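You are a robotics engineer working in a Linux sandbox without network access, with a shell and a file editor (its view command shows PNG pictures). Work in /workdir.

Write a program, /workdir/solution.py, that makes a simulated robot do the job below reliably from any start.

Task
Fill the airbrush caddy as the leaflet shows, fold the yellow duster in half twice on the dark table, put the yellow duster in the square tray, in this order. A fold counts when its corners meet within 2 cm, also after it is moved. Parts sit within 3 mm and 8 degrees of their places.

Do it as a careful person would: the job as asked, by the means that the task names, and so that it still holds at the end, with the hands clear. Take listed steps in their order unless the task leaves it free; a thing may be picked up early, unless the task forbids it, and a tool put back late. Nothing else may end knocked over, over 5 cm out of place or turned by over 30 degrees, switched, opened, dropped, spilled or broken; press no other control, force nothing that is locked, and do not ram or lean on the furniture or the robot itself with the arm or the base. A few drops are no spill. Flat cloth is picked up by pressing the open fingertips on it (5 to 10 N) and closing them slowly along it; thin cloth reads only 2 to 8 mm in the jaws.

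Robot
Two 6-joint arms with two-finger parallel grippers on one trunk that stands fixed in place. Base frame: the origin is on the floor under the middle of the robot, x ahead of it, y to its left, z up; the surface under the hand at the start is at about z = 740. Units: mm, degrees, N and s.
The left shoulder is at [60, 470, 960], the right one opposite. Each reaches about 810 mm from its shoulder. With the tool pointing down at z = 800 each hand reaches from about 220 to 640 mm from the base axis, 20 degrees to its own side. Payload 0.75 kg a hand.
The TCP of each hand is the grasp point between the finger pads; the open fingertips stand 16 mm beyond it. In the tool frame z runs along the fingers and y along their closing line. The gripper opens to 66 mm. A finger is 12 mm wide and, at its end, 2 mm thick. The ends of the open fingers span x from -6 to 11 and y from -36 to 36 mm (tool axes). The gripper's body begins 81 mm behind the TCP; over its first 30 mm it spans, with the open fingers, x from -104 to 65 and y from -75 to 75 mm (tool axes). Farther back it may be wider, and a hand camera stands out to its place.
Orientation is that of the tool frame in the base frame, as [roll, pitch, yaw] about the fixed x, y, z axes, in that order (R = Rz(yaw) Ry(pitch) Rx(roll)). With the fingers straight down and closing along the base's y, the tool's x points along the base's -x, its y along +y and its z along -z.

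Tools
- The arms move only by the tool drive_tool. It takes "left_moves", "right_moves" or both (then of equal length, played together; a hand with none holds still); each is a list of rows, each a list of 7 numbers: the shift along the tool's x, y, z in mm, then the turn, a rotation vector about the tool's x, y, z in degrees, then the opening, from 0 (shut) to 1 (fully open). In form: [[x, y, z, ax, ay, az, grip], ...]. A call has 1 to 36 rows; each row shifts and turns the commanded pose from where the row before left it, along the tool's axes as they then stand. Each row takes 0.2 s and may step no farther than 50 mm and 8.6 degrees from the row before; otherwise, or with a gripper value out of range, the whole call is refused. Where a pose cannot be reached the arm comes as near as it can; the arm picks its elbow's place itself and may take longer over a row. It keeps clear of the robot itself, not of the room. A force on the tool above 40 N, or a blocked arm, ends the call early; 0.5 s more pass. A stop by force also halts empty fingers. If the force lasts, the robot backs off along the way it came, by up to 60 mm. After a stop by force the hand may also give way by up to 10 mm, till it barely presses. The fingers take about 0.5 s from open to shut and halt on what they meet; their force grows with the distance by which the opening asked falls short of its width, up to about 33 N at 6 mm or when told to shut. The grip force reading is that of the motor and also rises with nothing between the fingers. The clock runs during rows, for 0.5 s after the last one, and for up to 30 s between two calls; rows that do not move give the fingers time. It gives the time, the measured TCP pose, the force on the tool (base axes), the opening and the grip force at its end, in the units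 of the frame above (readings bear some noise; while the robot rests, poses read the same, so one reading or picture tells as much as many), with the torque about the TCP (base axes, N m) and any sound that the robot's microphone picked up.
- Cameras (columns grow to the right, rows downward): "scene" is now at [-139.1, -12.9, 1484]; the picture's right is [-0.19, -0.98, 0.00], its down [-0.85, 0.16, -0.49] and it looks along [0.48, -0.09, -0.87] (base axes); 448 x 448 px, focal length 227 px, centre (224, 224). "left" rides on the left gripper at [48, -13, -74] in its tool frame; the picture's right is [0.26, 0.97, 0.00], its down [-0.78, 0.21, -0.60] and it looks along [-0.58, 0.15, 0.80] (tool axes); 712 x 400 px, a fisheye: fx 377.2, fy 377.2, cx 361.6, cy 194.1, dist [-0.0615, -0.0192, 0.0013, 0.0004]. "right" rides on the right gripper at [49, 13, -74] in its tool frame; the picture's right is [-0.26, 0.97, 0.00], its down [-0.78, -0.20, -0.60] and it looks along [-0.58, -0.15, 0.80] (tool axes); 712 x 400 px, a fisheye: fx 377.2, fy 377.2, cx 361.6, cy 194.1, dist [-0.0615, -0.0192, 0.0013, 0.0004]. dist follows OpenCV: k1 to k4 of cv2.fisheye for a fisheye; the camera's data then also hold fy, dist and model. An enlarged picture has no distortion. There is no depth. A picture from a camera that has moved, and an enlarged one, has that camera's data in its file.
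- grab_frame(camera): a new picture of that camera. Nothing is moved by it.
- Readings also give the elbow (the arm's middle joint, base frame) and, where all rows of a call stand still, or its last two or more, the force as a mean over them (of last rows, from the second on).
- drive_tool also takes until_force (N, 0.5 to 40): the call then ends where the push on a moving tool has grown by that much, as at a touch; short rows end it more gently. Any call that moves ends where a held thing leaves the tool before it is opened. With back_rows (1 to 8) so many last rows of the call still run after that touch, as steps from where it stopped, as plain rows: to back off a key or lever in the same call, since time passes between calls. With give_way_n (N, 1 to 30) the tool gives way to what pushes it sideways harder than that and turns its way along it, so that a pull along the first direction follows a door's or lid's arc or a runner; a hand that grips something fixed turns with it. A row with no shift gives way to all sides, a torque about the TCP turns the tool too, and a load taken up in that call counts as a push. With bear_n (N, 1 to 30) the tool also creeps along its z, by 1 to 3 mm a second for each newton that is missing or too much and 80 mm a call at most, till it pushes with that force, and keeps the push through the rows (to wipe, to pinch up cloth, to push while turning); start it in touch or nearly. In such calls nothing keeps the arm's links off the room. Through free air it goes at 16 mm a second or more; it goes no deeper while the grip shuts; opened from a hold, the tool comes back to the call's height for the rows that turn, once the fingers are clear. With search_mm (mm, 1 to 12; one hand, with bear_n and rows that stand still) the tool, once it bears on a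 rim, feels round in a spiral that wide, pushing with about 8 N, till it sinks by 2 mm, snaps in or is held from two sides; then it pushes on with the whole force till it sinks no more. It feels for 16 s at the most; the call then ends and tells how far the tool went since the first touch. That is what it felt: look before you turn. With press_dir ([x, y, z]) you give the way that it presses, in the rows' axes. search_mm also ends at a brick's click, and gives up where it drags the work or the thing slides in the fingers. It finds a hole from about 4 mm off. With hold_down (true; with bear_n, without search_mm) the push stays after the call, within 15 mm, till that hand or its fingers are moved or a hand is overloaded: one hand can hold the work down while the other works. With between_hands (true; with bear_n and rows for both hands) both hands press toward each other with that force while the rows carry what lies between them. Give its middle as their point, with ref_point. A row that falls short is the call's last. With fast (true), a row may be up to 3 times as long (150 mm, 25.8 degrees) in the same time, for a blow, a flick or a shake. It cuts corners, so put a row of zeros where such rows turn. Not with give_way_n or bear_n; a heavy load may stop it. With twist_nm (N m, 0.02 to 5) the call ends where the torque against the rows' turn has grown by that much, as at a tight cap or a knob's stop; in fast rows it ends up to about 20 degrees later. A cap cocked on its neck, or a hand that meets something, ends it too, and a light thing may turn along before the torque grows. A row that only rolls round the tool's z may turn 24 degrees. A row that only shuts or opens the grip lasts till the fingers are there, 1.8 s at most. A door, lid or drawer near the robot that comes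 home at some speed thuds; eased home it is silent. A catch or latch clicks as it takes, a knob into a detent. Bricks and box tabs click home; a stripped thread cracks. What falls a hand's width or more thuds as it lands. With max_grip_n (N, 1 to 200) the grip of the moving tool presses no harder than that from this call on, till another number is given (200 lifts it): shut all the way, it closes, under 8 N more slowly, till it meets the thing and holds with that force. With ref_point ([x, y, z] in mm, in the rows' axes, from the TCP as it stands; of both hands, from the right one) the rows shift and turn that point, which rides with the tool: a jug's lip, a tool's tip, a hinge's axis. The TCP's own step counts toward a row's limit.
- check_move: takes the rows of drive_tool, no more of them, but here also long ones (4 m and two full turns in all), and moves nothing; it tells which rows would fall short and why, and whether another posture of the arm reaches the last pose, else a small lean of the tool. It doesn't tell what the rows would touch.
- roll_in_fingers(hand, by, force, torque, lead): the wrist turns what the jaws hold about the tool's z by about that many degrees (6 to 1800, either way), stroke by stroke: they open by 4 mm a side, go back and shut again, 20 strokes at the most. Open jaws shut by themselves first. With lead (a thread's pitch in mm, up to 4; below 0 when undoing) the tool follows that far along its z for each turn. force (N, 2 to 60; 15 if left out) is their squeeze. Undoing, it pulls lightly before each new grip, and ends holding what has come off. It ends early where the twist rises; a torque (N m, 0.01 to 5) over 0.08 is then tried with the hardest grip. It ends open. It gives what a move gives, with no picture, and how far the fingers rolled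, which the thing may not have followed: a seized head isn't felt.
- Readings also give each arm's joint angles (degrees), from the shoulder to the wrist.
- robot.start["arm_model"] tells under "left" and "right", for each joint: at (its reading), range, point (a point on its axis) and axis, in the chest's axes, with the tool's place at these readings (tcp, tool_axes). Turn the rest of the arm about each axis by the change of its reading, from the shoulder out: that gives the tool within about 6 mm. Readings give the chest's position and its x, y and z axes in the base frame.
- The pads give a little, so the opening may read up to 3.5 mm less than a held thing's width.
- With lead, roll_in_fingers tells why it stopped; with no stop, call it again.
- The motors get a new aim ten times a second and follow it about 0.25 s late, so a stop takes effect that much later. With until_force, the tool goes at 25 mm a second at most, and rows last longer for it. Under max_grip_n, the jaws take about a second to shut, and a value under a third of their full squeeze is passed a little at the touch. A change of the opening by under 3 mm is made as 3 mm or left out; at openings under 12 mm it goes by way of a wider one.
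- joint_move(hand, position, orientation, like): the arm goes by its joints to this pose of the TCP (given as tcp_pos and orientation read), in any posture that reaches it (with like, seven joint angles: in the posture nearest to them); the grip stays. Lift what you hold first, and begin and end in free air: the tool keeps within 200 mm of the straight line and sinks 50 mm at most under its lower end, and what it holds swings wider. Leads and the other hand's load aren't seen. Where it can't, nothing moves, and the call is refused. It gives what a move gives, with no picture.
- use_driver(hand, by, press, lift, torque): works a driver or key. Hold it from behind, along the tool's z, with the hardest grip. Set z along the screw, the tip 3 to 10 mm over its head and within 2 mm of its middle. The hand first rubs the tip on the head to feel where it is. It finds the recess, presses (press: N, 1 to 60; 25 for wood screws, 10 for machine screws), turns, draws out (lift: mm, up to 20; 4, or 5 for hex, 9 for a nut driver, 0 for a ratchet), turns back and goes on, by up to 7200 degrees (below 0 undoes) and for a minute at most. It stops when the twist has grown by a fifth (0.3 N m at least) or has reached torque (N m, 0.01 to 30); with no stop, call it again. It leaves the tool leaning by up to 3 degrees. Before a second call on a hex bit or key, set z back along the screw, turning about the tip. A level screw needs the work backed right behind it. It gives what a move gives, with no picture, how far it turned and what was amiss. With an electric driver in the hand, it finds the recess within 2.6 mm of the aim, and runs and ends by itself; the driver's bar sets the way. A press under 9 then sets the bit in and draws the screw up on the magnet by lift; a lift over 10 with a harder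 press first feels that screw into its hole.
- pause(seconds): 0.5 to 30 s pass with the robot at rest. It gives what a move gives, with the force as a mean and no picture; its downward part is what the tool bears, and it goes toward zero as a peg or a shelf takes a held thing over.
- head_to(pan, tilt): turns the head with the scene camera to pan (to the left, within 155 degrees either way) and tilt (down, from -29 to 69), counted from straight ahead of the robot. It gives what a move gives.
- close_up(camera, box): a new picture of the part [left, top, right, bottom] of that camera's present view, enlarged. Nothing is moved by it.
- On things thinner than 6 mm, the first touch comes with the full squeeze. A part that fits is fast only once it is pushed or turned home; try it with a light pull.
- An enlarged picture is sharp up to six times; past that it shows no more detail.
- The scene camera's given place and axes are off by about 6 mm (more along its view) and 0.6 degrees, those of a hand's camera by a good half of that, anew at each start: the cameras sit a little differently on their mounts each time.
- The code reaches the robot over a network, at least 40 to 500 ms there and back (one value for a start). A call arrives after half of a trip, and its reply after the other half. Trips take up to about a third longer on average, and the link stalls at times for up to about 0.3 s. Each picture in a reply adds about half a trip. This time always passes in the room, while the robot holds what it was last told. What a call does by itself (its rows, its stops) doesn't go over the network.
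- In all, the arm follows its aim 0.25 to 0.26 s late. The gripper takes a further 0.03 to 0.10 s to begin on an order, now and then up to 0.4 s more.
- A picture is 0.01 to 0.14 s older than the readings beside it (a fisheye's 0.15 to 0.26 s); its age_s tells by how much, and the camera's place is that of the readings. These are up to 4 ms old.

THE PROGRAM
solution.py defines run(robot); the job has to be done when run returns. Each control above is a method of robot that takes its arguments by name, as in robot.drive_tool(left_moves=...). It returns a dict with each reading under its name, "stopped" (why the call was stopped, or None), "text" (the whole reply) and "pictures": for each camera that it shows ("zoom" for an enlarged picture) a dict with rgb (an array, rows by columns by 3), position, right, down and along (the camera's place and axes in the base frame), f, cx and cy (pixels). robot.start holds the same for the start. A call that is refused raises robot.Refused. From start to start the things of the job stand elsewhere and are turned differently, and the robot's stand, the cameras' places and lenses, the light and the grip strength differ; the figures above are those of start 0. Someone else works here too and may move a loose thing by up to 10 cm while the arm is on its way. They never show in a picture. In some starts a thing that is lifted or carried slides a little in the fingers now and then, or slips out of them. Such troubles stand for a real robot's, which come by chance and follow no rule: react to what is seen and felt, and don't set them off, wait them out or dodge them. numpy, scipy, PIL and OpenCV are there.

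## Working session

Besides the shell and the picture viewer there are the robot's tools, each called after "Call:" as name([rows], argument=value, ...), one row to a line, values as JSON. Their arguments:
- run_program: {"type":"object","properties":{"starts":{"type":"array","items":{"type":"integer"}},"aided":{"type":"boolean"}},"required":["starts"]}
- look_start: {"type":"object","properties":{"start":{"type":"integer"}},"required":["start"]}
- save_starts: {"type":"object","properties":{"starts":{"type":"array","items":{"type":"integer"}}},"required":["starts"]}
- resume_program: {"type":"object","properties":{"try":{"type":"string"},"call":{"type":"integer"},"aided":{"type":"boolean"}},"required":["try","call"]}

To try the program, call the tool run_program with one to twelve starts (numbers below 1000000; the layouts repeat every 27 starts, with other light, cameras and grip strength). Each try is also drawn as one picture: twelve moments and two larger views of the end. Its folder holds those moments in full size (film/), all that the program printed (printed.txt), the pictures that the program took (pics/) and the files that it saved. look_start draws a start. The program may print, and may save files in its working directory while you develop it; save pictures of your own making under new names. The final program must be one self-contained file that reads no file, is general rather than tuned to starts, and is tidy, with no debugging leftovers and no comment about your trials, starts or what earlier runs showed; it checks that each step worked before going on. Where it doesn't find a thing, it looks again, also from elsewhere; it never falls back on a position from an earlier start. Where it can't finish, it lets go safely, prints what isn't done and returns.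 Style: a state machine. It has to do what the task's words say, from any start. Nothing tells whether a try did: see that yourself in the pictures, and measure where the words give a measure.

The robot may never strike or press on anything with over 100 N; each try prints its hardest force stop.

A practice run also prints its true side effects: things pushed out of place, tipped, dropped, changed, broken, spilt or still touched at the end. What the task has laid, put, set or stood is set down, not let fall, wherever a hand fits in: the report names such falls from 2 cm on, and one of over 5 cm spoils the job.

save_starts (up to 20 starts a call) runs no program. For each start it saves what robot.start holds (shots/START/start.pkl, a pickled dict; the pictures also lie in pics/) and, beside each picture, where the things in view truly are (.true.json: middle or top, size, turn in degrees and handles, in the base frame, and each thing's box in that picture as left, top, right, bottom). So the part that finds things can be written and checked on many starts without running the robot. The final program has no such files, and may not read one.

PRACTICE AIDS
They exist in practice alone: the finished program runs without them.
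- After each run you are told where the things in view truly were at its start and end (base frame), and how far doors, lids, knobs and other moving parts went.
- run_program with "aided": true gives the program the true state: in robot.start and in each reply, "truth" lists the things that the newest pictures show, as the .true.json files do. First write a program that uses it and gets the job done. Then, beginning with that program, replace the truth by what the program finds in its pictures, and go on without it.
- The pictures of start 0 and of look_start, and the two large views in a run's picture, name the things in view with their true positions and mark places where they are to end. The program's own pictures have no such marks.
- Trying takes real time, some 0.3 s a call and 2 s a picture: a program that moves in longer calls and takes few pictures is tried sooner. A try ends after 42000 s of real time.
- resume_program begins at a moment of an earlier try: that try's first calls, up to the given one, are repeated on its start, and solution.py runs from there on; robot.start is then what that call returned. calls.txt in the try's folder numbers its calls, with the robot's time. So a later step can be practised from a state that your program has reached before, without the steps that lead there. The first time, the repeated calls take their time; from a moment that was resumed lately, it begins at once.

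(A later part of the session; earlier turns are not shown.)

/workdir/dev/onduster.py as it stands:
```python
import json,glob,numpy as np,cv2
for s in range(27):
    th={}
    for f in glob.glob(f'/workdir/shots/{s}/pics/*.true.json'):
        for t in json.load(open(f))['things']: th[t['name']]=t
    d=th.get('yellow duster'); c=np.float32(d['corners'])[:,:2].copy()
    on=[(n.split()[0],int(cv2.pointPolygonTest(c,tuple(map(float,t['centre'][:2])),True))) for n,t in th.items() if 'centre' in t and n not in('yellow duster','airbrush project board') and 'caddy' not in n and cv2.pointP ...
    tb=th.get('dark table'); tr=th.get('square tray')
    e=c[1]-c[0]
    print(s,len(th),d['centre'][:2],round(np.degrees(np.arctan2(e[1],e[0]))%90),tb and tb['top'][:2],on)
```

```bash
cd /workdir; cat src/35_scene.py
```

```text
# --------------------------------------------------------------- the scene

class Head:
    """The scene camera, with the correction that makes the table level in its pictures."""
    DOUBT = spread(7, 0.7)

    def __init__(self, link):
        self.link, self.correction, self.tones = link, np.eye(4), np.float32([5.25, -0.04, 0])
        self.f = link.robot.start['pictures']['scene']['f']
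        self.eye = np.array(link.robot.start['pictures']['scene']['position'])

    def survey(self, target, columns=3, rows=2, f=1200):
        """Turn to a point and join enlarged pictures into one view."""
        way = target - self.eye
        self.link.call('head_to', pan=float(bearing(way)), tilt=float(np.clip(90 - angle(way, -Z), 0, 68)))
        tile = int(round(448 * self.f / f))
        left, top = 224 - columns * tile // 2, 224 - rows * tile // 2
        boxes = [[left + i * tile, top + j * tile, left + (i + 1) * tile, top + (j + 1) * tile]
                 for j in range(rows) for i in range(columns)]
        view = self.stitch([self.link.call('close_up', camera='scene', box=box)['pictures']['zoom'] for box in boxes], columns)
        self.T = view.T
        return view

    def glance(self, points):
        """One enlarged picture that holds the points, without turning the head."""
        uv = View(np.zeros((1, 1, 3), np.uint8), self.f, (224, 224), self.T).project(points)
        half = max(np.ptp(uv, axis=0).max() / 2 + 2, 38)
        centre = np.clip((uv.min(0) + uv.max(0)) / 2, half, 448 - half)
        box = np.r_[centre - half, centre + half].astype(int).tolist()
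        view = self.stitch([self.link.call('close_up', camera='scene', box=box)['pictures']['zoom']], 1)
        balance(view, self.tones)
        return view

    def stitch(self, tiles, columns):
        """Join tiles, each brought to the exposure of its neighbours."""
        def gain(a, b):
            return np.median((a.mean(0) + 2) / (b.mean(0) + 2))
        images = [tile['rgb'].astype(np.float32) for tile in tiles]
        for k, image in enumerate(images):
            gains = [gain(images[k - columns][-2:], image[:2])] if k >= columns else []
            if k % columns:
                gains.append(gain(images[k - 1][:, -2:].swapaxes(0, 1), image[:, :2].swapaxes(0, 1)))
            image *= np.mean(gains or 1)
        rgb = np.vstack([np.hstack(images[k:k + columns]) for k in range(0, len(images), columns)])
        first = tiles[0]
        return View(rgb.clip(0, 255).astype(np.uint8), first['f'], (first['cx'], first['cy']),
                    camera_pose(first) @ self.correction)

    def confirms(self, view, world):
        """Whether the caddy is still where it was."""
        caddy = world.caddy
        found = search(caddy, view, spread([2, 2, 0.3], [0.05, 0.05, 1]), world.others())
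        return found.found > 0.5 and norm(twist_between(caddy.T, found.T) * (1, 1, 0, 0, 0, 2)) < 2

    def level(self, view, caddy):
        """Fit the caddy and its board, and correct the camera so that they lie flat. Gives the caddy's pose."""
        both = Compound([(CADDY, np.eye(4)), (BOARD, BOARD_FROM_CADDY)], (-91, 0, 0), 230)
        for shape, reaches in ((CADDY, (7, 5, 3.5, 2.5)), (both, (5, 3.5, 2.5, 2, 1.5)), (both, (2, 1.5))):
            H = lever(caddy[:3, 3] - view.eye)
            doubt = H @ self.DOUBT @ H.T + spread([60, 60, 0.1], [0.01, 0.01, 10])
            found = fit(Thing('caddy', shape, caddy), [view], doubt, reaches=reaches)
            if found.found < 0.4:
                raise Trouble('the caddy is not seen')
            error = self.DOUBT @ H.T @ np.linalg.solve(doubt, twist_between(caddy, found.T))
            level = twisted(view.T, -error)
            seen = level @ inverse(view.T) @ found.T
            caddy = pose(turn(Z * bearing(seen[:3, 0])), (*seen[:2, 3], BOARD_Z))
            self.correction, view.T = self.correction @ inverse(view.T) @ level, level
        return caddy


def find_caddy(view):
    """The rough pose of the caddy, by the pattern of its holes and rings seen from above."""
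    low, step, half = np.array([200, -600]), 2.0, 66
    flat = tones(view.from_above(low, (900, 800), BOARD_Z + Caddy.TOP, step)[0]) * View.EDGE_WEIGHTS
    cells = np.dstack(np.meshgrid(*[np.arange(-half, half + 1) * step] * 2, [0], indexing='ij'))
    best = (-1, None)
    for heading in range(-45, 46, 3):
        local = cells @ turn(Z * heading)
        on_top = CADDY.rack.distance(local + Z) < 0
        pattern = np.zeros(local.shape, np.float32)
        for _, ring, place, radius in KIT.values():
            out = norm(local[..., :2] - place) - radius
            pattern[out < Caddy.RING_WIDTH] = np.subtract(TONES[ring][0], TONES['wood'][0]) * View.EDGE_WEIGHTS
            pattern[out < 0] = (-0.6, 0, 0)
        pattern[on_top] -= pattern[on_top].mean(0)
        mask = on_top.astype(np.float32)
        mean, square = (cv2.filter2D(image, -1, mask / mask.sum()) for image in (flat, flat * flat))
        match = sum(cv2.filter2D(flat[..., k], -1, pattern[..., k] * mask) for k in range(3))
        match /= np.sqrt(((square - mean * mean).sum(-1) + 0.01) * mask.sum() * (pattern[on_top] ** 2).sum())
        cell = np.unravel_index(match.argmax(), match.shape)
        if match[cell] > best[0]:
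            best = (match[cell], pose(turn(Z * heading), (*(low + np.array(cell) * step), BOARD_Z)))
    note('caddy match', best[0])  # dev
    if best[0] < 0.4:
        raise Trouble('the caddy is not seen')
    return best[1]


def board_tones(view, world):
    """The board's tones in a view: the reference for that camera's colours."""
    grid = np.stack(np.meshgrid(np.linspace(-160, 10, 18), np.linspace(-140, 140, 28), 0), -1).reshape(-1, 3)
    points = carry(world.board.T, grid)
    points = points[view.visible(points, world.others())]
    if len(points) < 40:
        return None
    return np.median(sample(view.sharp, view.project(points)), 0) / View.EDGE_WEIGHTS


def balance(view, reference):
    """Set a view's reference tones; its exposure is the one that best explains the backdrops."""
    pixels = view.sharp[::12, ::12].reshape(-1, 3) / View.EDGE_WEIGHTS - reference
    exposures = np.arange(-0.6, 0.61, 0.05, dtype=np.float32)[:, None] * np.float32(X)
    fitness = [np.log(Colours(pixels - exposure).backdrop).mean() - exposure[0] ** 2 for exposure in exposures]
    view.balance = reference + exposures[np.argmax(fitness)]


def attitudes(shape):
    """Rotations in which a part may be found, each with a cost for being unusual."""
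    if shape is AIRBRUSH:
        return [(turn(Z * heading) @ turn(X * roll), 0.02) for heading in range(0, 360, 6) for roll in (0, 180)]
    return [(np.eye(3), 0)] + [(turn(Z * heading) @ turn(Y * tilt), cost)
                               for tilt, step, cost in ((24, 45, 0.08), (90, 15, 0.08)) for heading in range(0, 360, step)]


def lowered(world, thing, eye):
    """A thing moved along the line of sight to where it rests on something."""
    way = (thing.middle - eye) / (eye[2] - thing.middle[2])
    points = carry(thing.T, thing.shape.surface(4)[0])
    drops = points[:, 2].min() - TABLE_Z - np.arange(0, 40, 0.5)
    gaps = np.min([floor.distance(points + drops[:, None, None] * way).min(1) for floor in world.floors], 0)
    first = np.argmax(gaps > -1.5)
    return thing.at(shifted(thing.T, way * drops[first + np.argmax(np.minimum(gaps[first:first + 4], -0.1))]))


def wobble(world, thing):
    """How many mm a thing is from standing steadily on what lies under it."""
    points = carry(thing.T, thing.shape.surface(3)[0])
    gaps = np.min([floor.distance(points) for floor in world.floors], 0)
    weight = carry(thing.T, thing.shape.middle + Y * 16 * (thing.shape is AIRBRUSH))
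    for gap in range(1, 12):
        feet = points[gaps < gap, :2].astype(np.float32)
        if len(feet) > 2 and cv2.pointPolygonTest(cv2.convexHull(feet), tuple(weight[:2]), False) >= 0:
            break
    return gap


def merit_of(view, thing, others=()):
    """How well a thing at a pose explains a view: about 1 where it is right."""
    inside, around = view.colour_match(thing, others)
    thing.why = (view.edge_match(thing, others), inside, around)  # dev
    return view.edge_match(thing, others) + 0.7 * (min(inside, 0.75) - around)


FAINT_COLOURS = ('black', 'brass', 'steel')


class Finder:
    """Finds loose parts anywhere in a view by their colours and outlines."""

    def __init__(self, view, world):
        self.view, self.world = view, world
        self.shrink = max(1.6 * view.scale(view.on_plane(view.size / 2, BOARD_Z)), 1)
        small = cv2.resize(view.rgb, None, fx=1 / self.shrink, fy=1 / self.shrink, interpolation=cv2.INTER_AREA)
        self.colours = Colours(tones(small) - view.balance)
        uv = (np.dstack(np.indices(small.shape[:2])[::-1]) + 0.5) * self.shrink
        ground = view.on_plane(uv, BOARD_Z + 20)
        self.open = ((world.reachable(ground) | world.reachable(view.on_plane(uv, TABLE_Z)))
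                     * np.where(world.caddy.distance(ground - 10 * Z) < 0, 0.4, 1))
        self.sure = []

    def spots(self, material, count):
        """Places in the picture with a patch of a colour."""
        likeness = self.colours[material]
        score = (cv2.GaussianBlur(likeness, (0, 0), 3) - cv2.GaussianBlur(likeness, (0, 0), 12)) * self.open
        spots = (np.array([cell[::-1] for cell in peaks(score, 8, 40) if score[cell] > 0.04]).reshape(-1, 2) + 0.5) * self.shrink
        return spots[self.view.visible(self.view.on_plane(spots, TABLE_Z - 5), self.sure)][:count] if len(spots) else []

    def matches(self, name, uv, key):
        """The best fits of a part whose key colour is near a pixel, each with its merit."""
        view, shape, reach = self.view, shape_of(name), 17
        centre = view.on_plane(uv, BOARD_Z + 10)
        scale = view.scale(centre)
        patch = Patch(view, uv, (1.6 * shape.reach + reach + 5) * scale, scale)
        points, materials = shape.surface(3)
        anchor, rough = points[materials == key].mean(0), []
        for rotation, cost in attitudes(shape):
            lying_cup = key == 'steel' and rotation[2, 2] < 0.5
            thing = Thing(name, shape, pose(rotation, centre - rotation @ (shape.middle if lying_cup else anchor)))
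            score = (cv2.GaussianBlur(patch.edge_score(*view.trace(thing.T, *view.outline(thing)), reach * scale), (0, 0), 1)
                     + 0.4 * patch.colour_score(*view.coloured(thing), reach * scale))
            cell = peaks(score, 1, 1)[0]
            shift = view.on_plane(uv + patch.shifts(score)[cell], centre[2]) - centre
            rough.append((score[cell] - cost, thing.at(shifted(thing.T, shift)), cost))
        rough.sort(key=lambda match: -match[0])
        fits = [self.refined(thing, cost) for merit, thing, cost in rough[:4] if merit > max(0.3, rough[0][0] - 0.15)]
        if shape is AIRBRUSH and fits:
            best = max(fits, key=lambda match: match[0])[1]
            rolled = [best.at(best.T @ pose(turn(X * roll))) for roll in range(0, 360, 15)]
            rolled = [thing for thing in rolled if -0.5 < thing.T[2, 1] < 0.75]
            rolled.sort(key=lambda thing: 0.02 * wobble(self.world, lowered(self.world, thing, view.eye)) - merit_of(view, thing))
            fits += [self.refined(thing, 0.02) for thing in rolled[:6]]
        return fits

    def refined(self, thing, cost):
        view = self.view
        doubt = spread([4, 4, 1], 7 if cost else 1.5)
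        found = fit(lowered(self.world, thing, view.eye), [view], doubt, reaches=(7, 5, 3.5, 2.5, 2, 1.5))
        thing = lowered(self.world, thing.at(found.T), view.eye)
        sight = np.r_[unit(thing.middle - view.eye), 0, 0, 0] * (4 if cost else 1)
        thing.plain = not cost
        thing.doubt = (np.linalg.inv(np.linalg.inv(doubt) + found.information / 20) + spread([2, 2, 1], 0.7)
                       + np.outer(sight, sight))
        cost += 0.025 * max(wobble(self.world, thing) - 2, 0) + 0.15 * (self.world.caddy.distance(thing.middle - 25 * Z) < 0)
        return merit_of(view, thing, self.sure) - cost - (not self.world.reachable(thing.middle)), thing

    def find(self, names):
        """Give each part the best match that no other part has taken."""
        taken, matches = [part for part in self.world.parts.values() if part.name not in names], []
        self.sure = list(taken)
        for name in sorted(names, key=lambda name: (key_colour(name) in FAINT_COLOURS, -shape_of(name).reach)):
            key = key_colour(name)
            own = [match for uv in self.spots(key, 10 if key in FAINT_COLOURS else 4) for match in self.matches(name, uv, key)]
            self.sure += [thing for merit, thing in sorted(own, key=lambda match: -match[0])[:1] if merit > 1.05 and key != 'steel']
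            matches += own
        found = {}
        self.all = matches  # dev
        for merit, thing in sorted(matches, key=lambda match: -match[0]):
            core = carry(thing.T, thing.shape.surface(5)[0] * 0.7 + thing.shape.middle * 0.3)
            if merit > 0.6 and thing.name not in found and all(other.distance(core).min() > 0 for other in taken):
                found[thing.name] = thing
                thing.merit = merit  # dev
                taken.append(thing)
        return found


class Flat:
    """A thin thing with a closed outline in its xy plane."""

    def __init__(self, outline):
        self.outline, self.middle, self.reach = outline, outline.mean(0), 0

    def edges(self, eye, step):
        return self.outline, unit(np.roll(self.outline, -2, 0) - np.roll(self.outline, 2, 0))


def yellow_outline(view, low, high, height):
    """The outline of the largest yellow patch in a rectangle at one height, and its area."""
    flat, covered = view.from_above(low, high, height, 1)
    likeness = Colours(tones(cv2.GaussianBlur(flat, (0, 0), 0.8)) - view.balance).yellowness * covered
    mask = cv2.morphologyEx((likeness > 0.5).astype(np.uint8), cv2.MORPH_OPEN, np.ones((3, 3), np.uint8))
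    contours = cv2.findContours(mask, cv2.RETR_EXTERNAL, cv2.CHAIN_APPROX_NONE)[0]
    if not contours or max(map(cv2.contourArea, contours)) < 150:
        raise Trouble('the duster is not seen')
    contour = max(contours, key=cv2.contourArea)
    return np.c_[contour[:, 0, ::-1] + low, np.full(len(contour), height)], cv2.contourArea(contour)


def cloth_corner(view, near, outward, reach=45):
    """The duster's corner that points outward, sought round a place."""
    rim, _ = yellow_outline(view, near[:2] - reach, near[:2] + reach, near[2])
    corner = rim[np.argmax(rim @ outward)] + unit(outward)
    if abs(corner - near).max() > reach - 3 or not view.visible(corner + np.outer((3, 6), unit(outward)), []).all():
        raise Trouble("the duster's corner is not seen")
    return corner


class Cloth:
    """The duster's outline and corners as a view shows them, taken to lie at one height."""

    def __init__(self, view, height=TABLE_Z + 1):
        rim, self.area = yellow_outline(view, (150, -800), (850, 700), height)
        if self.area < 6000:
            raise Trouble('the duster is not seen')
        self.whole = view.covers(view.project(rim), 6).all()
        self.middle = rim.mean(0)
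        self.outline = rim + unit(rim - self.middle) * 0.5
        self.heading = (cv2.minAreaRect(np.float32(rim[:, :2]))[2] + 45) % 90 - 45
        # Near right, far right, far left, near left.
        self.corners = np.array([self.outline[np.argmax(self.outline @ towards(self.heading + diagonal))]
                                 for diagonal in (-135, -45, 45, 135)])

    def edge_near(self, point, outward):
        """Where a line through a point leaves the duster."""
        offsets = self.outline - point
        along = offsets @ outward
        return point + outward * along[norm(offsets - np.outer(along, outward)) < 5].max(initial=-99)

    def landmark(self):
        smooth = sum(np.roll(self.outline, k, 0) for k in range(-2, 3))[::4] / 5
        return Thing('duster', Flat(smooth - self.middle), pose(position=self.middle), spread([1.5, 1.5, 1], 0.3))


def find_tray(view):
    """The tray, as a light square on dark ground."""
    low, step, half = np.array([150, -800]), 4.0, 42
    flat, covered = view.from_above(low, (850, 700), TABLE_Z + 12, step)
    image = tones(flat) - view.balance
    light = np.clip(image[..., 0] - 2 * abs(image[..., 2] - 0.12) + 0.25, 0, 0.4) / 0.4
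    cells = np.dstack(np.meshgrid(*[np.arange(-half, half + 1) * step] * 2, [0], indexing='ij'))
    best = (-1, None)
    for heading in range(-45, 45, 5):
        out = abs(cells @ turn(Z * heading)).max(-1)
        inside, border = np.float32(out < 92), np.float32((out > 108) & (out < 120))
        score = (cv2.filter2D(np.float32(light * covered), -1, inside / inside.sum())
                 - cv2.filter2D(np.float32(np.where(covered, light, 0.7)), -1, border / border.sum()))
        cell = np.unravel_index(score.argmax(), score.shape)
        if score[cell] > best[0]:
            best = (score[cell], pose(turn(Z * heading), (*(low + np.array(cell) * step), TABLE_Z)))
    note('tray match', best[0], best[1][:3, 3])  # dev
    if best[0] < 0.5:
        raise Trouble('the tray is not seen')
    tray = Thing('tray', TRAY, best[1])
    found = search(tray, view, spread([4, 4, 0.3], [0.1, 0.1, 2]))
    return tray.at(found.T) if found.found > 0.5 else tray
```

```bash
cd /workdir; cat src/60_parts.py src/80_job.py; cd dev; python onduster.py | head -30
```

```text
# ------------------------------------------------------- handling the parts

def frame_round(thing, margin):
    """Points round a thing, to frame a picture."""
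    points = carry(thing.T, thing.shape.surface(12)[0])
    return np.concatenate([points + step * margin for step in (X, -X, Y, -Y)])


def frame_at(point, half):
    return point + half * np.array([X + Y, X - Y, Y - X, -X - Y])


def park(world, arm):
    """Take a hand out to its side, where it hides nothing."""
    if not arm.parked:
        goal = pose(pointing(0), (330, 540 * arm.side, 1050))
        if world is None:
            arm.jump(arm.chain.joints(goal))
        else:
            travel(world, arm, goal, arm.WIDEST)
        arm.parked = True


def withdraw(world, arm):
    """Lift an empty hand straight up from wherever it was left."""
    if arm.T[2, 3] < BOARD_Z + 110:
        way = straight(arm.T, raised(arm.T, BOARD_Z + 110), 0.3)
        reachable = np.cumprod(arm.margin(arm.calibration.joints(way)).min(1) > -1.4) > 0
        if reachable.any():
            arm.follow(arm.route(way[reachable]), free=False)


def hover(world, arm, target, distance, turned=0, lean=0):
    """Bring the hand camera over a target, at a distance that is safe for what is known of the arm."""
    heading = bearing(target - arm.chain.shoulder) + turned
    unsure = arm.uncertainty(viewpoint(world, arm, target, distance, heading, lean, 20))
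    goal = viewpoint(world, arm, target, distance, heading, lean, min(10 + 3 * unsure, 80))
    travel(world, arm, goal, arm.WIDEST, min(12 + 2 * unsure, 35))


def calibrate(world, arm):
    """Learn how the hand truly lies from views of the caddy and of the fingertips."""
    target = carry(world.caddy.T, (10, 0, Caddy.TOP))
    frame = carry(world.caddy.T, list(itertools.product((-150, 110), (-150, 150), (15,))))
    views, fingertips = 0, False
    for turned, lean in ((0, 10), (50, 10), (-155, -25), (-40, 20), (20, 0), (0, 25)):
        hover(world, arm, target, 250, turned, lean)
        fingertips = fingertips or arm.find_fingertips()
        view = arm.look(frame)
        if arm.observe(view, world.caddy, world.others()) is not None:
            views, reference = views + 1, board_tones(view, world)
            arm.tones = arm.tones if reference is None else reference
        note('calibrate', arm.name, views, fingertips, arm.tones, arm.calibration.state[:6])  # dev
        if views >= 3 and fingertips:
            break
    if not views:
        raise Trouble(f'the {arm.name} hand does not see the caddy')
    arm.calibrated = True


def calibrate_over_duster(world, arm, views):
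    """Extend what is known of the arm to its postures over the duster."""
    for turned, lean in ((0, 0), (-50 * arm.side, 15), (40 * arm.side, -10))[:views]:
        hover(world, arm, world.duster.middle, 260, turned, lean)
        arm.observe(arm.look(world.duster.corners), world.duster.landmark(), world.others())


def examine(world, arm, name):
    """Find out from close by how a part lies."""
    part = world.parts[name]
    for turned in (0, -70 * arm.side, 50 * arm.side):
        hover(world, arm, part.middle, 130 + part.shape.reach, turned)
        view = arm.look(frame_at(part.middle, part.shape.reach + 22))
        seen = Finder(view, world).find([name]).get(name)
        if seen is not None and norm(seen.middle - part.middle) < 40:
            seen.plain, world.parts[name] = True, seen
            return
    raise Trouble(f'the {name} is not where it was seen')


def matching_tool(tool, held, goal):
    """The tool pose nearest to `tool` that puts a held part at a goal pose."""
    if held.shape is AIRBRUSH:
        return goal @ inverse(held.T)
    rotation = swing(tool[:3, :3] @ held.T[:3, 2], goal[:3, 2]) @ tool[:3, :3]
    return pose(rotation, goal[:3, 3] - rotation @ held.T[:3, 3])


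class Handler:
    """Carries out one move of a part."""
    SQUEEZE = 20
    DEPTH = Caddy.TOP - Caddy.FLOOR

    def __init__(self, world, move):
        self.world, self.move, self.arm, self.name = world, move, move.arm, move.part.name
        self.opening = move.width + PLAY

    def run(self):
        self.take()
        self.put()

    def put(self):
        self.bring()
        if self.move.final and self.name in KIT:
            self.seat()
        else:
            self.set_down()
        self.release()

    def sight(self, margin):
        """Look at the part where it is expected, and note where it is."""
        arm, world, expected = self.arm, self.world, self.world.parts[self.name]
        view, others = arm.look(frame_round(expected, margin)), world.others(self.name) + [world.caddy]
        seen = arm.observe(view, expected, others)
        note('  merit', seen and merit_of(view, seen, others), seen and np.array(seen.why), view.balance)  # dev
        if seen is None or view.edge_match(seen, others) < 0.25:
            raise Trouble(f'the {self.name} is not where it was expected')
        world.parts[self.name] = seen
        return seen

    def take(self):
        arm, world, part = self.arm, self.world, self.move.part
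        held = part.at(inverse(self.move.pick) @ part.T)
        unsure = arm.uncertainty(self.move.pick)
        tool, wide = self.move.pick, min(self.opening + 24, arm.WIDEST)
        travel(world, arm, clear_above(world, arm, tool, hand_cloud(arm, wide), least=38 + 3 * unsure), wide)
        tool = matching_tool(tool, held, self.sight(10 + 2 * unsure).T)
        arm.move(shifted(tool, Z * 24), self.opening)
        arm.settle(shifted(tool, Z * 24), within=1.5)
        part = self.sight(8)
        tool = matching_tool(tool, held, part.T)
        arm.move(shifted(tool, Z), pace=0.3)
        arm.settle(tool, PAD, within=0.9)
        note('at grasp', unsure, arm.miss(tool, PAD))  # dev
        if norm(arm.miss(tool, PAD)) > 4:
            raise Trouble(f'the fingers do not get round the {self.name}')
        held = part.at(inverse(arm.T) @ part.T)
        arm.follow([arm.q] * 5, 0, False, max_grip_n=self.SQUEEZE)
        note('closed', arm.opening, self.move.width, arm.read('grasp_force'))  # dev
        if abs(arm.opening + 1 - self.move.width) > 3.5:
            arm.set_opening(self.opening)
            raise Trouble(f'the fingers did not close on the {self.name}')
        arm.held = held.at(shifted(held.T, -Y * held.middle[1])) if held.shape is not AIRBRUSH else held
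        del world.parts[self.name]

    def inspect(self, doubt):
        """Measure, in one picture, the caddy and how the part sits in the fingers."""
        arm, world = self.arm, self.world
        arm.check_hold(self.move.width)
        load = arm.held.at(arm.T @ arm.held.T)
        frame = frame_round(load, 6)
        if self.move.final:
            frame = np.vstack([frame, self.move.goal[:3, 3] + [(x, y, 12) for x in (-42, 42) for y in (-55, 55)]])
        view = arm.look(frame)
        if self.move.final and arm.observe(view, world.caddy, world.others() + [load], least=0.4) is None:
            raise Trouble('the caddy is not where it was')
        load = arm.held.at(arm.T @ arm.held.T)
        pad = lever(load.T[:3, 3] - carry(arm.T, PAD))
        doubt = pad @ spread(np.multiply((1, 0.4, 1), doubt), np.multiply((0.6, 2.5, 0.6), doubt), arm.T[:3, :3]) @ pad.T
        found = search(load, view, doubt, world.others() + [world.caddy])
        note('in hand', twist_between(arm.held.T, inverse(arm.T) @ found.T), round(found.found, 2), arm.opening)  # dev
        if found.found < 0.35:
            raise Trouble(f'the {self.name} is not seen in the fingers')
        arm.held = load.at(inverse(arm.T) @ found.T)

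    def tool_at(self, height):
        """The tool pose that holds the part this high over its goal."""
        return shifted(matching_tool(self.move.place, self.arm.held, self.move.goal), Z * height)

    def height(self):
        return (self.arm.T @ self.arm.held.T)[2, 3] - self.move.goal[2, 3]

    def bring(self):
        arm, world = self.arm, self.world
        cloud = np.vstack([hand_cloud(arm, self.move.width), carry(arm.held.T, arm.held.shape.surface(9)[0])])
        travel(world, arm, clear_above(world, arm, self.tool_at(0), cloud))
        self.inspect(2)

    def seat(self):
        """Line the part up over its hole and lower it to the bottom."""
        arm, depth = self.arm, self.DEPTH
        for attempt in range(4):
            arm.move(self.tool_at(depth + 6), pace=0.4)
            self.inspect(0.7)
            foot = arm.held.T[:3, 3]
            arm.move(self.tool_at(depth + 3), pace=0.3)
            arm.settle(self.tool_at(depth + 2.5), foot)
            note('over hole', arm.miss(self.tool_at(depth + 2.5), foot))  # dev
            arm.move(self.tool_at(depth - 6), pace=0.1, free=False)
            note('entered', self.height(), arm.miss(self.tool_at(0), foot), arm.read('wrist_force'))  # dev
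            if self.height() > depth - 3 and attempt:
                arm.bear(6, search_mm=4)
                note('searched', self.height(), arm.miss(self.tool_at(0), foot), arm.link.readings['text'][:400])  # dev
            if 1 < self.height() < depth - 3:
                arm.move(self.tool_at(-2), pace=0.15, free=False)
                note('bottom', self.height(), arm.miss(self.tool_at(0), foot), arm.read('wrist_force'))  # dev
            if self.height() < 3:
                return
        raise Trouble(f'the {self.name} does not go into its place')

    def set_down(self):
        """Lower the part until it stands."""
        arm = self.arm
        arm.move(self.tool_at(7), pace=0.4)
        self.inspect(0.7)
        arm.move(self.tool_at(3), pace=0.3)
        arm.settle(self.tool_at(2.5), arm.held.T[:3, 3], 0.6 if self.move.final else 1.5)
        arm.move(self.tool_at(-0.5), pace=0.1, free=False)
        note('set down', self.height(), arm.miss(self.tool_at(0), PAD))  # dev

    def release(self):
        """Open the fingers, draw back and see how the part has come to rest."""
        arm, world = self.arm, self.world
        arm.check_hold(self.move.width)
        expected = Thing(self.name, arm.held.shape, world.place(self.name) if self.move.final else self.move.goal)
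        arm.follow([arm.q] * 3, np.linspace(self.move.width, self.opening, 3), False)
        arm.held, world.parts[self.name] = None, expected
        arm.move(clear_above(world, arm, arm.T, hand_cloud(arm, self.opening), least=30), pace=0.25)
        if self.move.final or self.name in KIT:
            self.sight(14)
        else:
            expected.plain = False


# ----------------------------------------------------------------- the job

class Job:
    """The state machine. Each state is a method that gives the next state."""
    PARTS = ['airbrush', *KIT]
    WORK_AREA = [np.array([500, y, BOARD_Z]) for y in (130, -250, 480)]

    def __init__(self, robot):
        self.link = Link(robot)
        self.head, self.arms = Head(self.link), [Arm(self.link, name) for name in ('left', 'right')]
        self.world = self.planner = self.view = None
        self.placed, self.failures, self.undone = [], Counter(), []

    def run(self, state):
        while state is not None:
            save_job(self, state.__name__)  # dev
            try:
                state = state()
            except Trouble as trouble:
                note('TROUBLE', state.__name__, trouble)  # dev
                state = self.after(trouble, state)
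        if self.undone:
            print('Not done:', '; '.join(self.undone))

    @property
    def waiting(self):
        """The parts that still have to go in, in the leaflet's order."""
        return [name for name in self.PARTS if name not in self.placed and self.failures[name] < 7]

    def after(self, trouble, state):
        """Count a failure and choose the state that recovers from it."""
        if state == self.fill and self.waiting:
            self.failures[self.waiting[0]] += 1
            return self.free_hands
        self.failures[state.__name__] += 1
        if self.failures[state.__name__] < 4:
            return self.free_hands
        self.undone.append(str(trouble))
        return None

    def alone(self, arm):
        """Get one arm ready to work, with the other out of its way."""
        for other in self.arms:
            if other is not arm:
                park(self.world, other)
        if not arm.calibrated:
            calibrate(self.world, arm)
            if arm.side < 0 and self.world.duster is not None:
                calibrate_over_duster(self.world, arm, 2)
        return arm

    def look_over(self, target):
        """A view of the scene camera with both hands out of it."""
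        for arm in self.arms:
            park(self.world, arm)
        view = self.head.survey(target)
        balance(view, self.head.tones)
        return view

    def locate_caddy(self):
        for target in self.WORK_AREA:
            view = self.look_over(target)
            try:
                if self.world is not None and self.head.confirms(view, self.world):
                    return view
                caddy = self.head.level(view, find_caddy(view))
            except Trouble:
                continue
            if self.world is None:
                self.world = World(caddy)
                self.planner = Planner(self.world, self.arms)
            self.world.set_caddy(caddy)
            for name in self.placed:
                self.world.parts[name] = self.world.parts[name].at(self.world.place(name))
            reference = board_tones(view, self.world)
            self.head.tones = view.balance = self.head.tones if reference is None else reference
            return view
        raise Trouble('the caddy is not found')

    def survey(self):
        """Find the caddy, the duster and every part that is not yet in its place."""
        view = self.locate_caddy()
        world = self.world
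        try:
            world.duster = Cloth(view)
        except Trouble:
            world.duster = None
        loose = [name for name in self.PARTS if name not in self.placed]
        world.parts = {name: world.parts[name] for name in self.placed}
        for name in loose:
            part = Thing(name, shape_of(name), world.place(name))
            if self.failures[name] and merit_of(view, part, world.others() + [world.caddy]) > 0.85:
                world.parts[name] = part
        world.parts.update(Finder(view, world).find([name for name in loose if name not in world.parts]))
        return self.fill if all(name in world.parts for name in self.waiting) else self.seek

    def seek(self):
        """Look for missing parts to both sides, then from above with a hand camera."""
        world = self.world
        spots = carry(world.caddy.T, [(x, y, 0) for y in (0, 190, -190, -380) for x in (-190, -20)])
        for index, target in enumerate(self.WORK_AREA[1:] + list(spots)):
            missing = [name for name in self.waiting if name not in world.parts]
            if not missing:
                break
            if index < 2:
                view = self.look_over(target)
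            else:
                arm = self.alone(self.arms[int(target[1] < -100)])
                hover(world, arm, target, 300)
                view = arm.look(frame_at(target, 130))
            world.parts.update(Finder(view, world).find(missing))
        return self.fill

    def fill(self):
        """Take the next part one move nearer to its place."""
        if not self.waiting:
            return self.finish
        name, world = self.waiting[0], self.world
        if name not in world.parts:
            raise Trouble(f'the {name} is not found')
        if not world.parts[name].plain:
            examine(world, self.alone(self.arms[int(world.parts[name].middle[1] < -120)]), name)
        move = self.planner.next_move(world.parts[name], self.failures[name])
        note('PLAN', name, move.arm.name, move.final, move.cost, move.width, move.pick[:3, 2], move.goal[:3, 3], move.arm.calibration.joints(move.pick), move.arm.calibration.joints(move.place))  # dev
        self.alone(move.arm)
        Handler(world, move).run()
        self.failures[name] += 0.5
        off, turned = world.error(world.parts[name])
        note('RESULT', name, round(off, 1), round(turned, 1))  # dev
        if off < 2.7 and turned < 6:
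            world.parts[name] = world.parts[name].at(world.place(name))
            self.placed.append(name)
        return self.fill

    def free_hands(self):
        """Put down what a hand still holds and draw it back."""
        for arm in self.arms:
            if arm.held is not None and arm.opening > 5:
                Handler(self.world, self.planner.aside(arm)).put()
            arm.held = None
            if not arm.parked and self.world is not None:
                withdraw(self.world, arm)
        return self.survey

    def finish(self):
        for arm in self.arms:
            park(self.world, arm)
        self.undone += [f'the {name} is not in the caddy' for name in self.PARTS if name not in self.placed]
        return None


def run(robot):
    job = Job(robot)
    job.run(job.survey)
0 16 [422.0, -174.0] 89 [500.0, -150.0] [('yellow', -42), ('blue', 95), ('nozzle', 45)]
1 16 [472.0, -124.0] 89 [550.0, -100.0] [('blue', 37), ('cleaner', -39), ('large', 21), ('brass', -8), ('nozzle', -41)]
2 16 [472.0, -74.0] 89 [550.0, -50.0] [('blue', 44), ('large', 55), ('nozzle', -2)]
3 16 [472.0, -173.0] 89 [550.0, -150.0] [('red', 60), ('cleaner', -3), ('nozzle', 27)]
4 16 [422.0, -74.0] 89 [500.0, -50.0] [('red', 38), ('yellow', 46), ('blue', -15), ('small', -36), ('brass', 51)]
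5 16 [522.0, -24.0] 89 [600.0, 0.0] [('small', 42), ('moisture', 109)]
6 16 [422.0, -23.0] 89 [499.0, 0.0] [('green', 13), ('large', -34), ('nozzle', 48), ('needle', 114)]
7 16 [472.0, -73.0] 89 [550.0, -50.0] [('airbrush', 20), ('large', 22)]
8 15 [522.0, 26.0] 89 [600.0, 50.0] [('cleaner', 28), ('moisture', 37)]
9 15 [472.0, -23.0] 89 [549.0, 0.0] [('red', 84), ('blue', 30), ('small', 43)]
10 16 [522.0, -124.0] 89 [600.0, -100.0] [('cleaner', -41), ('small', 15), ('brass', 38), ('nozzle', -22)]
11 15 [522.0, -23.0] 89 [599.0, 0.0] [('large', -33), ('needle', 24)]
12 16 [422.0, -24.0] 89 [500.0, 0.0] [('small', 83), ('moisture', 34)]
13 16 [472.0, -24.0] 89 [550.0, 0.0] [('red', 49), ('blue', 56), ('small', 27), ('nozzle', -20)]
14 16 [422.0, -23.0] 89 [499.0, 0.0] [('airbrush', -34), ('blue', 98), ('small', 47), ('moisture', 38)]
15 16 [472.0, -174.0] 89 [550.0, -150.0] [('green', 24), ('nozzle', 23), ('needle', 32)]
16 16 [476.0, -143.0] 90 [550.0, -100.0] [('green', -24), ('cleaner', 24), ('moisture', 71)]
17 16 [522.0, 27.0] 89 [599.0, 50.0] [('blue', 64), ('green', 7), ('brass', -21)]
18 16 [422.0, 27.0] 89 [499.0, 50.0] [('red', 77), ('small', -40), ('nozzle', 14)]
19 16 [522.0, -123.0] 89 [600.0, -100.0] [('moisture', 72), ('nozzle', 26)]
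20 16 [422.0, -23.0] 89 [499.0, 0.0] [('airbrush', -21), ('cleaner', 104), ('small', 45), ('nozzle', -7)]
21 16 [422.0, -124.0] 89 [500.0, -100.0] [('red', -41), ('large', 52)]
22 16 [422.0, -124.0] 89 [500.0, -100.0] [('yellow', 64), ('blue', 45), ('large', 35), ('moisture', 0)]
23 16 [422.0, -124.0] 89 [500.0, -100.0] [('red', 19), ('large', 0)]
24 16 [422.0, -124.0] 89 [500.0, -100.0] [('blue', 40), ('large', 81), ('nozzle', 31)]
25 16 [472.0, -73.0] 89 [550.0, -50.0] [('yellow', 69), ('large', 33)]
26 15 [534.0, -97.0] 89 [600.0, -50.0] [('red', 17)]
```

```bash
cd /workdir; cat src/30_vision.py | sed -n 1,200p; grep -n "class Fingers" -A48 src/20_shapes.py; grep -n "def hand_points" -A22 src/20_shapes.py; cat dev/fake.py; grep -h "STOPPED" runs/01[5-8]_*/notes.txt | sed 's/^\[[^]]*\]//' | sed 's/[0-9.]\+/N/g' | sort | uniq -c
```

```text
# ------------------------------------------------------------------ vision

def camera_pose(picture):
    axes = np.array([picture['right'], picture['down'], picture['along']]).T
    return pose(Rotation.from_matrix(axes).as_matrix(), picture['position'])


def tones(rgb):
    """Lightness and two colour differences, all on a log scale."""
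    r, g, b = cv2.split(np.log(rgb.astype(np.float32) + 20))
    return cv2.merge([(r + g + b) / 3, r - g, g - b])


# Tones of the materials against those of the board: their means and their spreads.
TONES = {
    'board': ((-0.03, 0, 0), (0.13, 0.025, 0.03)),
    'table': ((-0.4, 0.07, 0.06), (0.12, 0.022, 0.025)),
    'duster': ((-0.12, 0.24, 0.9), (0.08, 0.03, 0.06)),
    'wood': ((-0.22, 0.3, 0.43), (0.13, 0.03, 0.045)),
    'red': ((-0.7, 0.88, 0.22), (0.3, 0.17, 0.17)),
    'orange': ((-0.6, 0.6, 0.78), (0.25, 0.08, 0.3)),
    'yellow': ((-0.42, 0.25, 1.12), (0.24, 0.06, 0.3)),
    'brass': ((-0.72, 0.25, 0.72), (0.26, 0.08, 0.2)),
    'green': ((-0.7, -0.42, 0.52), (0.28, 0.14, 0.17)),
    'blue': ((-0.6, -0.18, -0.37), (0.28, 0.13, 0.13)),
    'purple': ((-0.55, 0.39, -0.42), (0.26, 0.08, 0.16)),
    'teal': ((-0.22, -0.03, 0.12), (0.2, 0.07, 0.12)),
    'white': ((0.05, 0.1, 0.12), (0.24, 0.04, 0.07)),
    'steel': ((-0.12, 0.12, 0.14), (0.18, 0.035, 0.05)),
    'black': ((-1.0, 0.12, 0.16), (0.22, 0.08, 0.17)),
    'bore': ((-1.5, 0.45, 0.6), (0.35, 0.15, 0.3)),
}
BACKDROPS = ('board', 'table', 'duster', 'wood')


def density(image, material):
    mean, deviation = np.float32(TONES[material])
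    return (1 + (((image - mean) / deviation) ** 2).sum(-1) / 10) ** -6.5 / deviation.prod()


class Colours(dict):
    """For each material, how likely each pixel of a picture shows it."""

    def __init__(self, image):
        super().__init__()
        self.image, self.backdrop = image, sum(density(image, name) for name in BACKDROPS) + 8

    @property
    def yellowness(self):
        """1 on yellow cloth in any light, 0 on wood and on grey."""
        return np.clip((self.image[..., 2] - 0.35) / 0.4, 0, 1) * (abs(self.image[..., 1] - 0.22) < 0.17)

    def __missing__(self, material):
        if material in ('chrome', 'mirror'):
            self[material] = 30 / (self.backdrop + 22)
        elif material.endswith(' label'):
            self[material] = np.maximum(self[material.split()[0]], self['white'])
        else:
            own = density(self.image, material)
            self[material] = own / (self.backdrop + own * (material not in BACKDROPS))
        return self[material]


def sample(image, uv):
    grid = (uv.reshape(-1, uv.shape[-2] if uv.ndim > 1 else 1, 2) - 0.5).astype(np.float32)
    values = cv2.remap(image, grid, None, cv2.INTER_LINEAR, borderMode=cv2.BORDER_REPLICATE)
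    return values.reshape(uv.shape[:-1] + image.shape[2:])


class View:
    """An undistorted picture with the pose of its camera."""
    DIRECTIONS = 8
    EDGE_WEIGHTS = np.float32([1, 1.3, 1.3])

    def __init__(self, rgb, f, centre, T, hand=None):
        self.rgb, self.f, self.centre, self.T, self.hand = rgb, f, np.array(centre, float), T, hand
        self.size = np.array(rgb.shape[1::-1])
        self.sharp = tones(cv2.GaussianBlur(rgb.astype(np.float32), (0, 0), 0.8)) * self.EDGE_WEIGHTS
        self.balance = np.zeros(3, np.float32)

    @property
    def eye(self):
        return self.T[:3, 3]

    def project(self, points):
        local = carry(inverse(self.T), points)
        return local[..., :2] / np.maximum(local[..., 2:], 1) * self.f + self.centre

    def ray(self, uv):
        flat = (np.asarray(uv) - self.centre) / self.f
        return np.concatenate([flat, np.ones(flat.shape[:-1] + (1,))], -1) @ self.T[:3, :3].T

    def on_plane(self, uv, height):
        ray = self.ray(uv)
        return self.eye + ray * (height - self.eye[2]) / np.minimum(ray[..., 2:], -1e-6)

    def scale(self, point):
        """Pixels per mm at a point."""
        return self.f / max((point - self.eye) @ self.T[:3, 2], 20)

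    def covers(self, uv, margin=3):
        return ((uv > margin) & (uv < self.size - margin)).all(-1)

    def from_above(self, low, high, height, step):
        """The picture laid flat: rows run along x, columns along y."""
        x, y = np.meshgrid(np.arange(low[0], high[0], step), np.arange(low[1], high[1], step), indexing='ij')
        uv = self.project(np.dstack([x, y, np.full(x.shape, height)]))
        return sample(self.rgb, uv), self.covers(uv)

    def visible(self, points, things):
        """Which points are in the picture and not behind one of the things."""
        clear = self.covers(self.project(points))
        ray, far = unit(self.eye - points), norm(self.eye - points)
        for thing in list(things) + ([self.hand] if self.hand else []):
            slack = 0.5 if thing is self.hand else -0.12
            nearest = ((thing.middle - points) * ray).sum(1)
            miss = norm(points + ray * nearest[:, None] - thing.middle)
            half = np.sqrt(np.maximum(thing.shape.reach ** 2 - miss ** 2, 0))
            first, last = np.maximum(nearest - half, 0.7), np.minimum(nearest + half, far - 8)
            check = np.flatnonzero(clear & (last > first) & (half > 0))
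            if len(check):
                steps = first[check, None] + (last - first)[check, None] * np.linspace(0, 1, 40) ** 1.5
                way = points[check, None] + steps[..., None] * ray[check, None]
                clear[check] = thing.distance(way).min(1) > slack
        return clear

    def outline(self, thing, others=(), step=None):
        """Visible edge points of a thing and their tangents, in its own frame."""
        step = step or max(1.5, 4 / self.scale(thing.middle))
        points, tangents = thing.shape.edges(carry(inverse(thing.T), self.eye), step)
        seen = self.visible(carry(thing.T, points), [thing, *others])
        return points[seen], tangents[seen]

    def coloured(self, thing, others=(), step=3.5):
        """Where a thing's visible surface falls in the picture, and its materials there."""
        points, materials = thing.shape.surface(step, carry(inverse(thing.T), self.eye))
        # An upright mirror shows what it stands on, which tells nothing.
        telling = (materials != 'mirror') | (thing.T[2, 2] < 0.5)
        points, materials = carry(thing.T, points[telling]), materials[telling]
        seen = self.visible(points, [thing, *others])
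        return self.project(points[seen]), materials[seen]

    def colour_match(self, thing, others=()):
        """The share of a thing's surface that has the right colour, and how far its surroundings have that too."""
        uv, materials = self.coloured(thing, others, 2)
        edge, normals = self.trace(thing.T, *self.outline(thing, others))
        if not len(uv) or not len(edge):
            return 0.0, 1.0
        halo = np.concatenate([edge + normals * side * 3 * self.scale(thing.middle) for side in (1, -1)])
        body = self.project(carry(thing.T, thing.shape.surface(2)[0]))
        halo = halo[cKDTree(body).query(halo)[0] > 2.2 * self.scale(thing.middle)]
        inside, around = (Colours(sample(self.sharp, points) / self.EDGE_WEIGHTS - self.balance)
                          for points in (uv, np.vstack([halo, uv[:1]])))
        shares = {material: materials == material for material in set(materials)}
        return (sum(inside[material][own].sum() for material, own in shares.items()) / len(uv),
                sum(around[material].mean() * own.mean() for material, own in shares.items()))

    def edge_match(self, thing, others=()):
        """How well the picture's edges lie on a thing's outline and run along it."""
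        uv, normals = self.trace(thing.T, *self.outline(thing, others))
        if not len(uv):
            return 0.0
        step = max(1, self.scale(thing.middle) / 3)
        across, along = (norm(sample(self.sharp, uv + way) - sample(self.sharp, uv - way)) / 2
                         for way in (normals * step, normals[:, ::-1] * (step, -step)))
        slope = np.maximum(across - 1.3 * along - 0.003, 0)
        return float(np.mean(slope / (slope + 0.012)))

    def trace(self, T, points, tangents):
        """Where edge points fall in the picture, and their normals there."""
        uv = self.project(carry(T, points))
        along = unit(self.project(carry(T, points + 0.05 * tangents)) - uv)
        return uv, along[:, ::-1] * (1, -1)

    def nearest_edges(self, uv, normals, reach):
        """Offset and strength of the best edge across each point."""
        offsets = np.arange(-reach - 1, reach + 1.1, 0.5)
        across = uv[:, None] + offsets[None, :, None] * normals[:, None]
        sideways = normals[:, None, ::-1] * (1.5, -1.5)
        profile = sum(sample(self.sharp, across + k * sideways) for k in (-1, 0, 1)) / 3
        slope, offsets = norm(profile[:, 2:] - profile[:, :-2]), offsets[1:-1]
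        middle = slope[:, 1:-1]
        peak = (middle >= slope[:, :-2]) & (middle >= slope[:, 2:])
        merit = peak * np.sqrt(middle) * np.exp(-0.5 * (offsets[1:-1] / reach) ** 2)
        best, rows = merit.argmax(1) + 1, np.arange(len(uv))
        before, at, after = (slope[rows, best + k] for k in (-1, 0, 1))
        between = np.clip((before - after) / np.minimum(before - 2 * at + after, -1e-9), -1, 1)
        return offsets[best] + 0.25 * between, at * (merit.max(1) > 0)


class Patch:
    """A window of a view at about one pixel per mm, for sliding templates over it."""

    def __init__(self, view, uv, half, scale):
        self.view, self.shrink = view, max(1.0, scale / 1.5)
        cells = int(half / self.shrink) + 2
        self.corner = np.asarray(uv, float) - cells * self.shrink
        grid = np.dstack(np.meshgrid(*[np.arange(2 * cells + 1)] * 2)) * self.shrink + self.corner
227:class Fingers:
228-    """Both fingers at one opening, in the tool frame."""
229-    TIP = 16.0
230-    DEPTHS = np.array([0, 58, 64, 76, 85, 97.0])
231-    BACK = np.array([-1, -21.5, -27, -31, -22, -22.0])
232-    FRONT = np.array([8.5, 20.7, 29, 32, 22, 22.0])
233-    middle, reach = -Z * 33, 85
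234-
235-    def __init__(self, opening):
236-        self.half = opening / 2 + 0.5
237-
238-    def section(self, depth):
239-        """Spans in x and in |y| at a depth behind the fingertips."""
240-        return (np.interp(depth, self.DEPTHS, self.BACK), np.interp(depth, self.DEPTHS, self.FRONT),
241-                self.half + 0.09 * depth, self.half + np.minimum(2.9 + 0.41 * depth, 27))
242-
243-    def distance(self, points):
244-        x, y, depth = points[..., 0], abs(points[..., 1]), self.TIP - points[..., 2]
245-        back, front, inner, outer = self.section(np.clip(depth, 0, None))
246-        return np.max([back - x, x - front, inner - y, y - outer, -depth], 0)
247-
248-    def points(self):
249-        out = []
250-        for depth in (0, 5, 10, 16, 23, 30, 38, 46, 55, 64, 76, 88):
251-            back, front, inner, outer = self.section(depth)
252-            for x in np.linspace(back, front, 2 + depth // 20):
253-                out += [(x, side * y, self.TIP - depth) for side in (1, -1) for y in (inner, outer)]
254-        return np.array(out)
255-
256-
257-class Fingertips:
258-    """The outline of the fingers' ends as the hand camera sees it."""
259-    middle, reach = Z * Fingers.TIP, 0
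260-
261-    def __init__(self, opening):
262-        self.fingers = Fingers(opening)
263-
264-    def edges(self, eye, step):
265-        (back, front, inner, outer), far = self.fingers.section(0), self.fingers.section(32)
266-        tip = Fingers.TIP
267-        return joined([line_points(np.multiply(a, (1, side, 1)), np.multiply(b, (1, side, 1)), 1) for side in (1, -1)
268-                       for a, b in (((back, inner, tip), (far[0], far[2], tip - 32)),
269-                                    ((front, outer, tip), (far[1], far[3], tip - 32)),
270-                                    ((back + 0.5, inner, tip), (front - 0.5, inner, tip)))])
271-
272-
273-def hand_points(side):
274-    """Points on the rail, the hand camera, the mount opposite it and the wrist."""
275-    rail = [(x, y, -81) for x in (-22, -7, 7, 22) for y in np.linspace(-76, 76, 11)]
273:def hand_points(side):
274-    """Points on the rail, the hand camera, the mount opposite it and the wrist."""
275-    rail = [(x, y, -81) for x in (-22, -7, 7, 22) for y in np.linspace(-76, 76, 11)]
276-    plate = [(x, y, -107) for x in (-36, 36) for y in np.linspace(-76, 76, 11)]
277-    camera = [(x, y - 15 * side, z) for x, z in ((42, -83), (48, -74), (57, -70), (63, -78), (68, -87))
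278-              for y in (-10, 0, 10)]
279-    mount = [(x, y, z) for x, z in ((-37, -86), (-60, -112), (-74, -106), (-87, -100), (-100, -94), (-114, -118))
280-             for y in (-21, -7, 7, 21)]
281-    wrist = [(x, y, z) for x in (-30, 30) for y in (-30, 0, 30) for z in (-135, -170, -205)]
282-    return np.array(rail + plate + camera + mount + wrist, float)
283-
284-
285-class Thing:
286-    """A shape at a pose, with the covariance of that pose."""
287-
288-    def __init__(self, name, shape, T, doubt=spread(1.5, 2)):
289-        self.name, self.shape, self.T, self.doubt = name, shape, T, doubt
290-        self.plain = True       # whether it is beyond doubt which way up it is
291-
292-    def at(self, T):
293-        return Thing(self.name, self.shape, T, self.doubt)
294-
295-    @property
import pickle,json,sys,os,time
os.environ.setdefault('OPENBLAS_NUM_THREADS','1')
os.makedirs('/tmp/fake',exist_ok=True); os.chdir('/tmp/fake'); open('notes.txt','w')
G={}; exec(compile(open('/workdir/solution.py').read(),'/workdir/solution.py','exec'),G); globals().update(G)
class Fake:
    class Refused(Exception): pass
    def __init__(s,run):
        n=int(run.split('start')[1])%27; s.tiles=pickle.load(open(f'/workdir/dev/cache/{run}.pkl','rb'))[0]; s.k=-1
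        s.start=pickle.load(open(f'/workdir/shots/{n}/start.pkl','rb')); s.r={k:v for k,v in s.start.items() if k!='pictures'}; s.aim={}; s.t=0; s.width=10; s.pics=0
        s.truth=[t for c in('scene','left','right') for t in json.load(open(f'/workdir/shots/{n}/pics/000_{c}.true.json'))['things']]
    def put(s,h,T):
        c=Chain(1 if h=='left' else -1); s.aim[h]=T; q=c.joints(T); assert abs(c.forward(q)-T).max()<8,('reach',q)
        old=np.delete(s.r[h+'_joint angles'],2); w=np.array([.3,.7,.5,.25,.15,.35]); b=np.array([0,1.2,.5,0,0,0])
        s.r[h+'_joint angles']=np.insert(np.clip(old,q+b-w,q+b+w),2,0)
    def rep(s,**k): return dict(s.r,stopped=None,text='',time_s=s.t,truth=s.truth,**k)
    def joint_move(s,hand,position,orientation,like=None): s.t+=2; s.put(hand,pose(Rotation.from_euler('xyz',orientation,degrees=True).as_matrix(),position)); return s.rep()
    def head_to(s,**k): return s.rep()
    def grab_frame(s,camera): return s.rep(pictures=s.start['pictures'])
    def close_up(s,camera,box):
        if camera=='scene': s.k+=1; return s.rep(pictures={'zoom':s.tiles[s.k%6]})
        s.pics+=1; s.t+=.5; return s.rep(pictures={'zoom':dict(s.start['pictures'][camera],rgb=np.zeros((712,712,3),'u1'),cx=356,cy=356)})
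    def drive_tool(s,**k):
        for h in('left','right'):
            rows=k.get(h+'_moves',[]); assert len(rows)<=36
            for r in rows:
                assert norm(r[:3])<=50 and norm(r[3:6])<=8.6
                s.put(h,s.aim[h]@pose(turn(r[3:6]),r[:3])); s.r[h+'_opening']=r[6]*66 or s.width
        s.t+=.2*max(len(k.get(h+'_moves',[])) for h in('left','right'))+.8
        return s.rep()
real=G['_search']
G['search']=lambda thing,view,doubt,others=():Fit(thing.T,np.eye(6)*50,1.,100)
em=View.edge_match
View.edge_match=lambda s,t,o=():em(s,t,o) if s.hand is None else 1
def ex(world,arm,name): hover(world,arm,world.parts[name].middle,130+world.parts[name].shape.reach); p=world.parts[name]; p.plain=True; p.T=pose(turn(Z*bearing(p.T[:3,0])),(*p.T[:2,3],756.3)) if name=='airbrush' and ex.n else p.T; ex.n+=name=='airbrush'
G['examine']=ex
G['pickle']=type('P',(),{'dump':lambda *a:0}); G['board_tones']=lambda v,w,f=board_tones:f(v,w) if v.hand is None else None; G['balance']=lambda v,r:setattr(v,'balance',r)
init=Handler.__init__
def hi(s,w,m): init(s,w,m); s.arm.link.robot.width=m.width
Handler.__init__=hi
if __name__=='__main__':
    for n in sys.argv[1:]:
        ex.n=0; note('=====',n); f=Fake(n); t=time.time(); G['run'](f); print(n,'sim',round(f.t),'pics',f.pics,'cpu',round(time.time()-t))
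      6  STOPPED stopped in row N (left hand): it sank and bears again, or is held from two sides; the commanded pose is now the measured one
     14  STOPPED stopped in row N (left hand): the force on the tool passed its limit at N N (the readings are from after the stop); the commanded pose is now the measured one
     17  STOPPED stopped in row N (left hand): the held thing left the tool; the commanded pose is now the measured one
     15  STOPPED stopped in row N (right hand): the force on the tool passed its limit at N N (the readings are from after the stop); the commanded pose is now the measured one
     14  STOPPED stopped in row N (right hand): the held thing left the tool; the commanded pose is now the measured one
```

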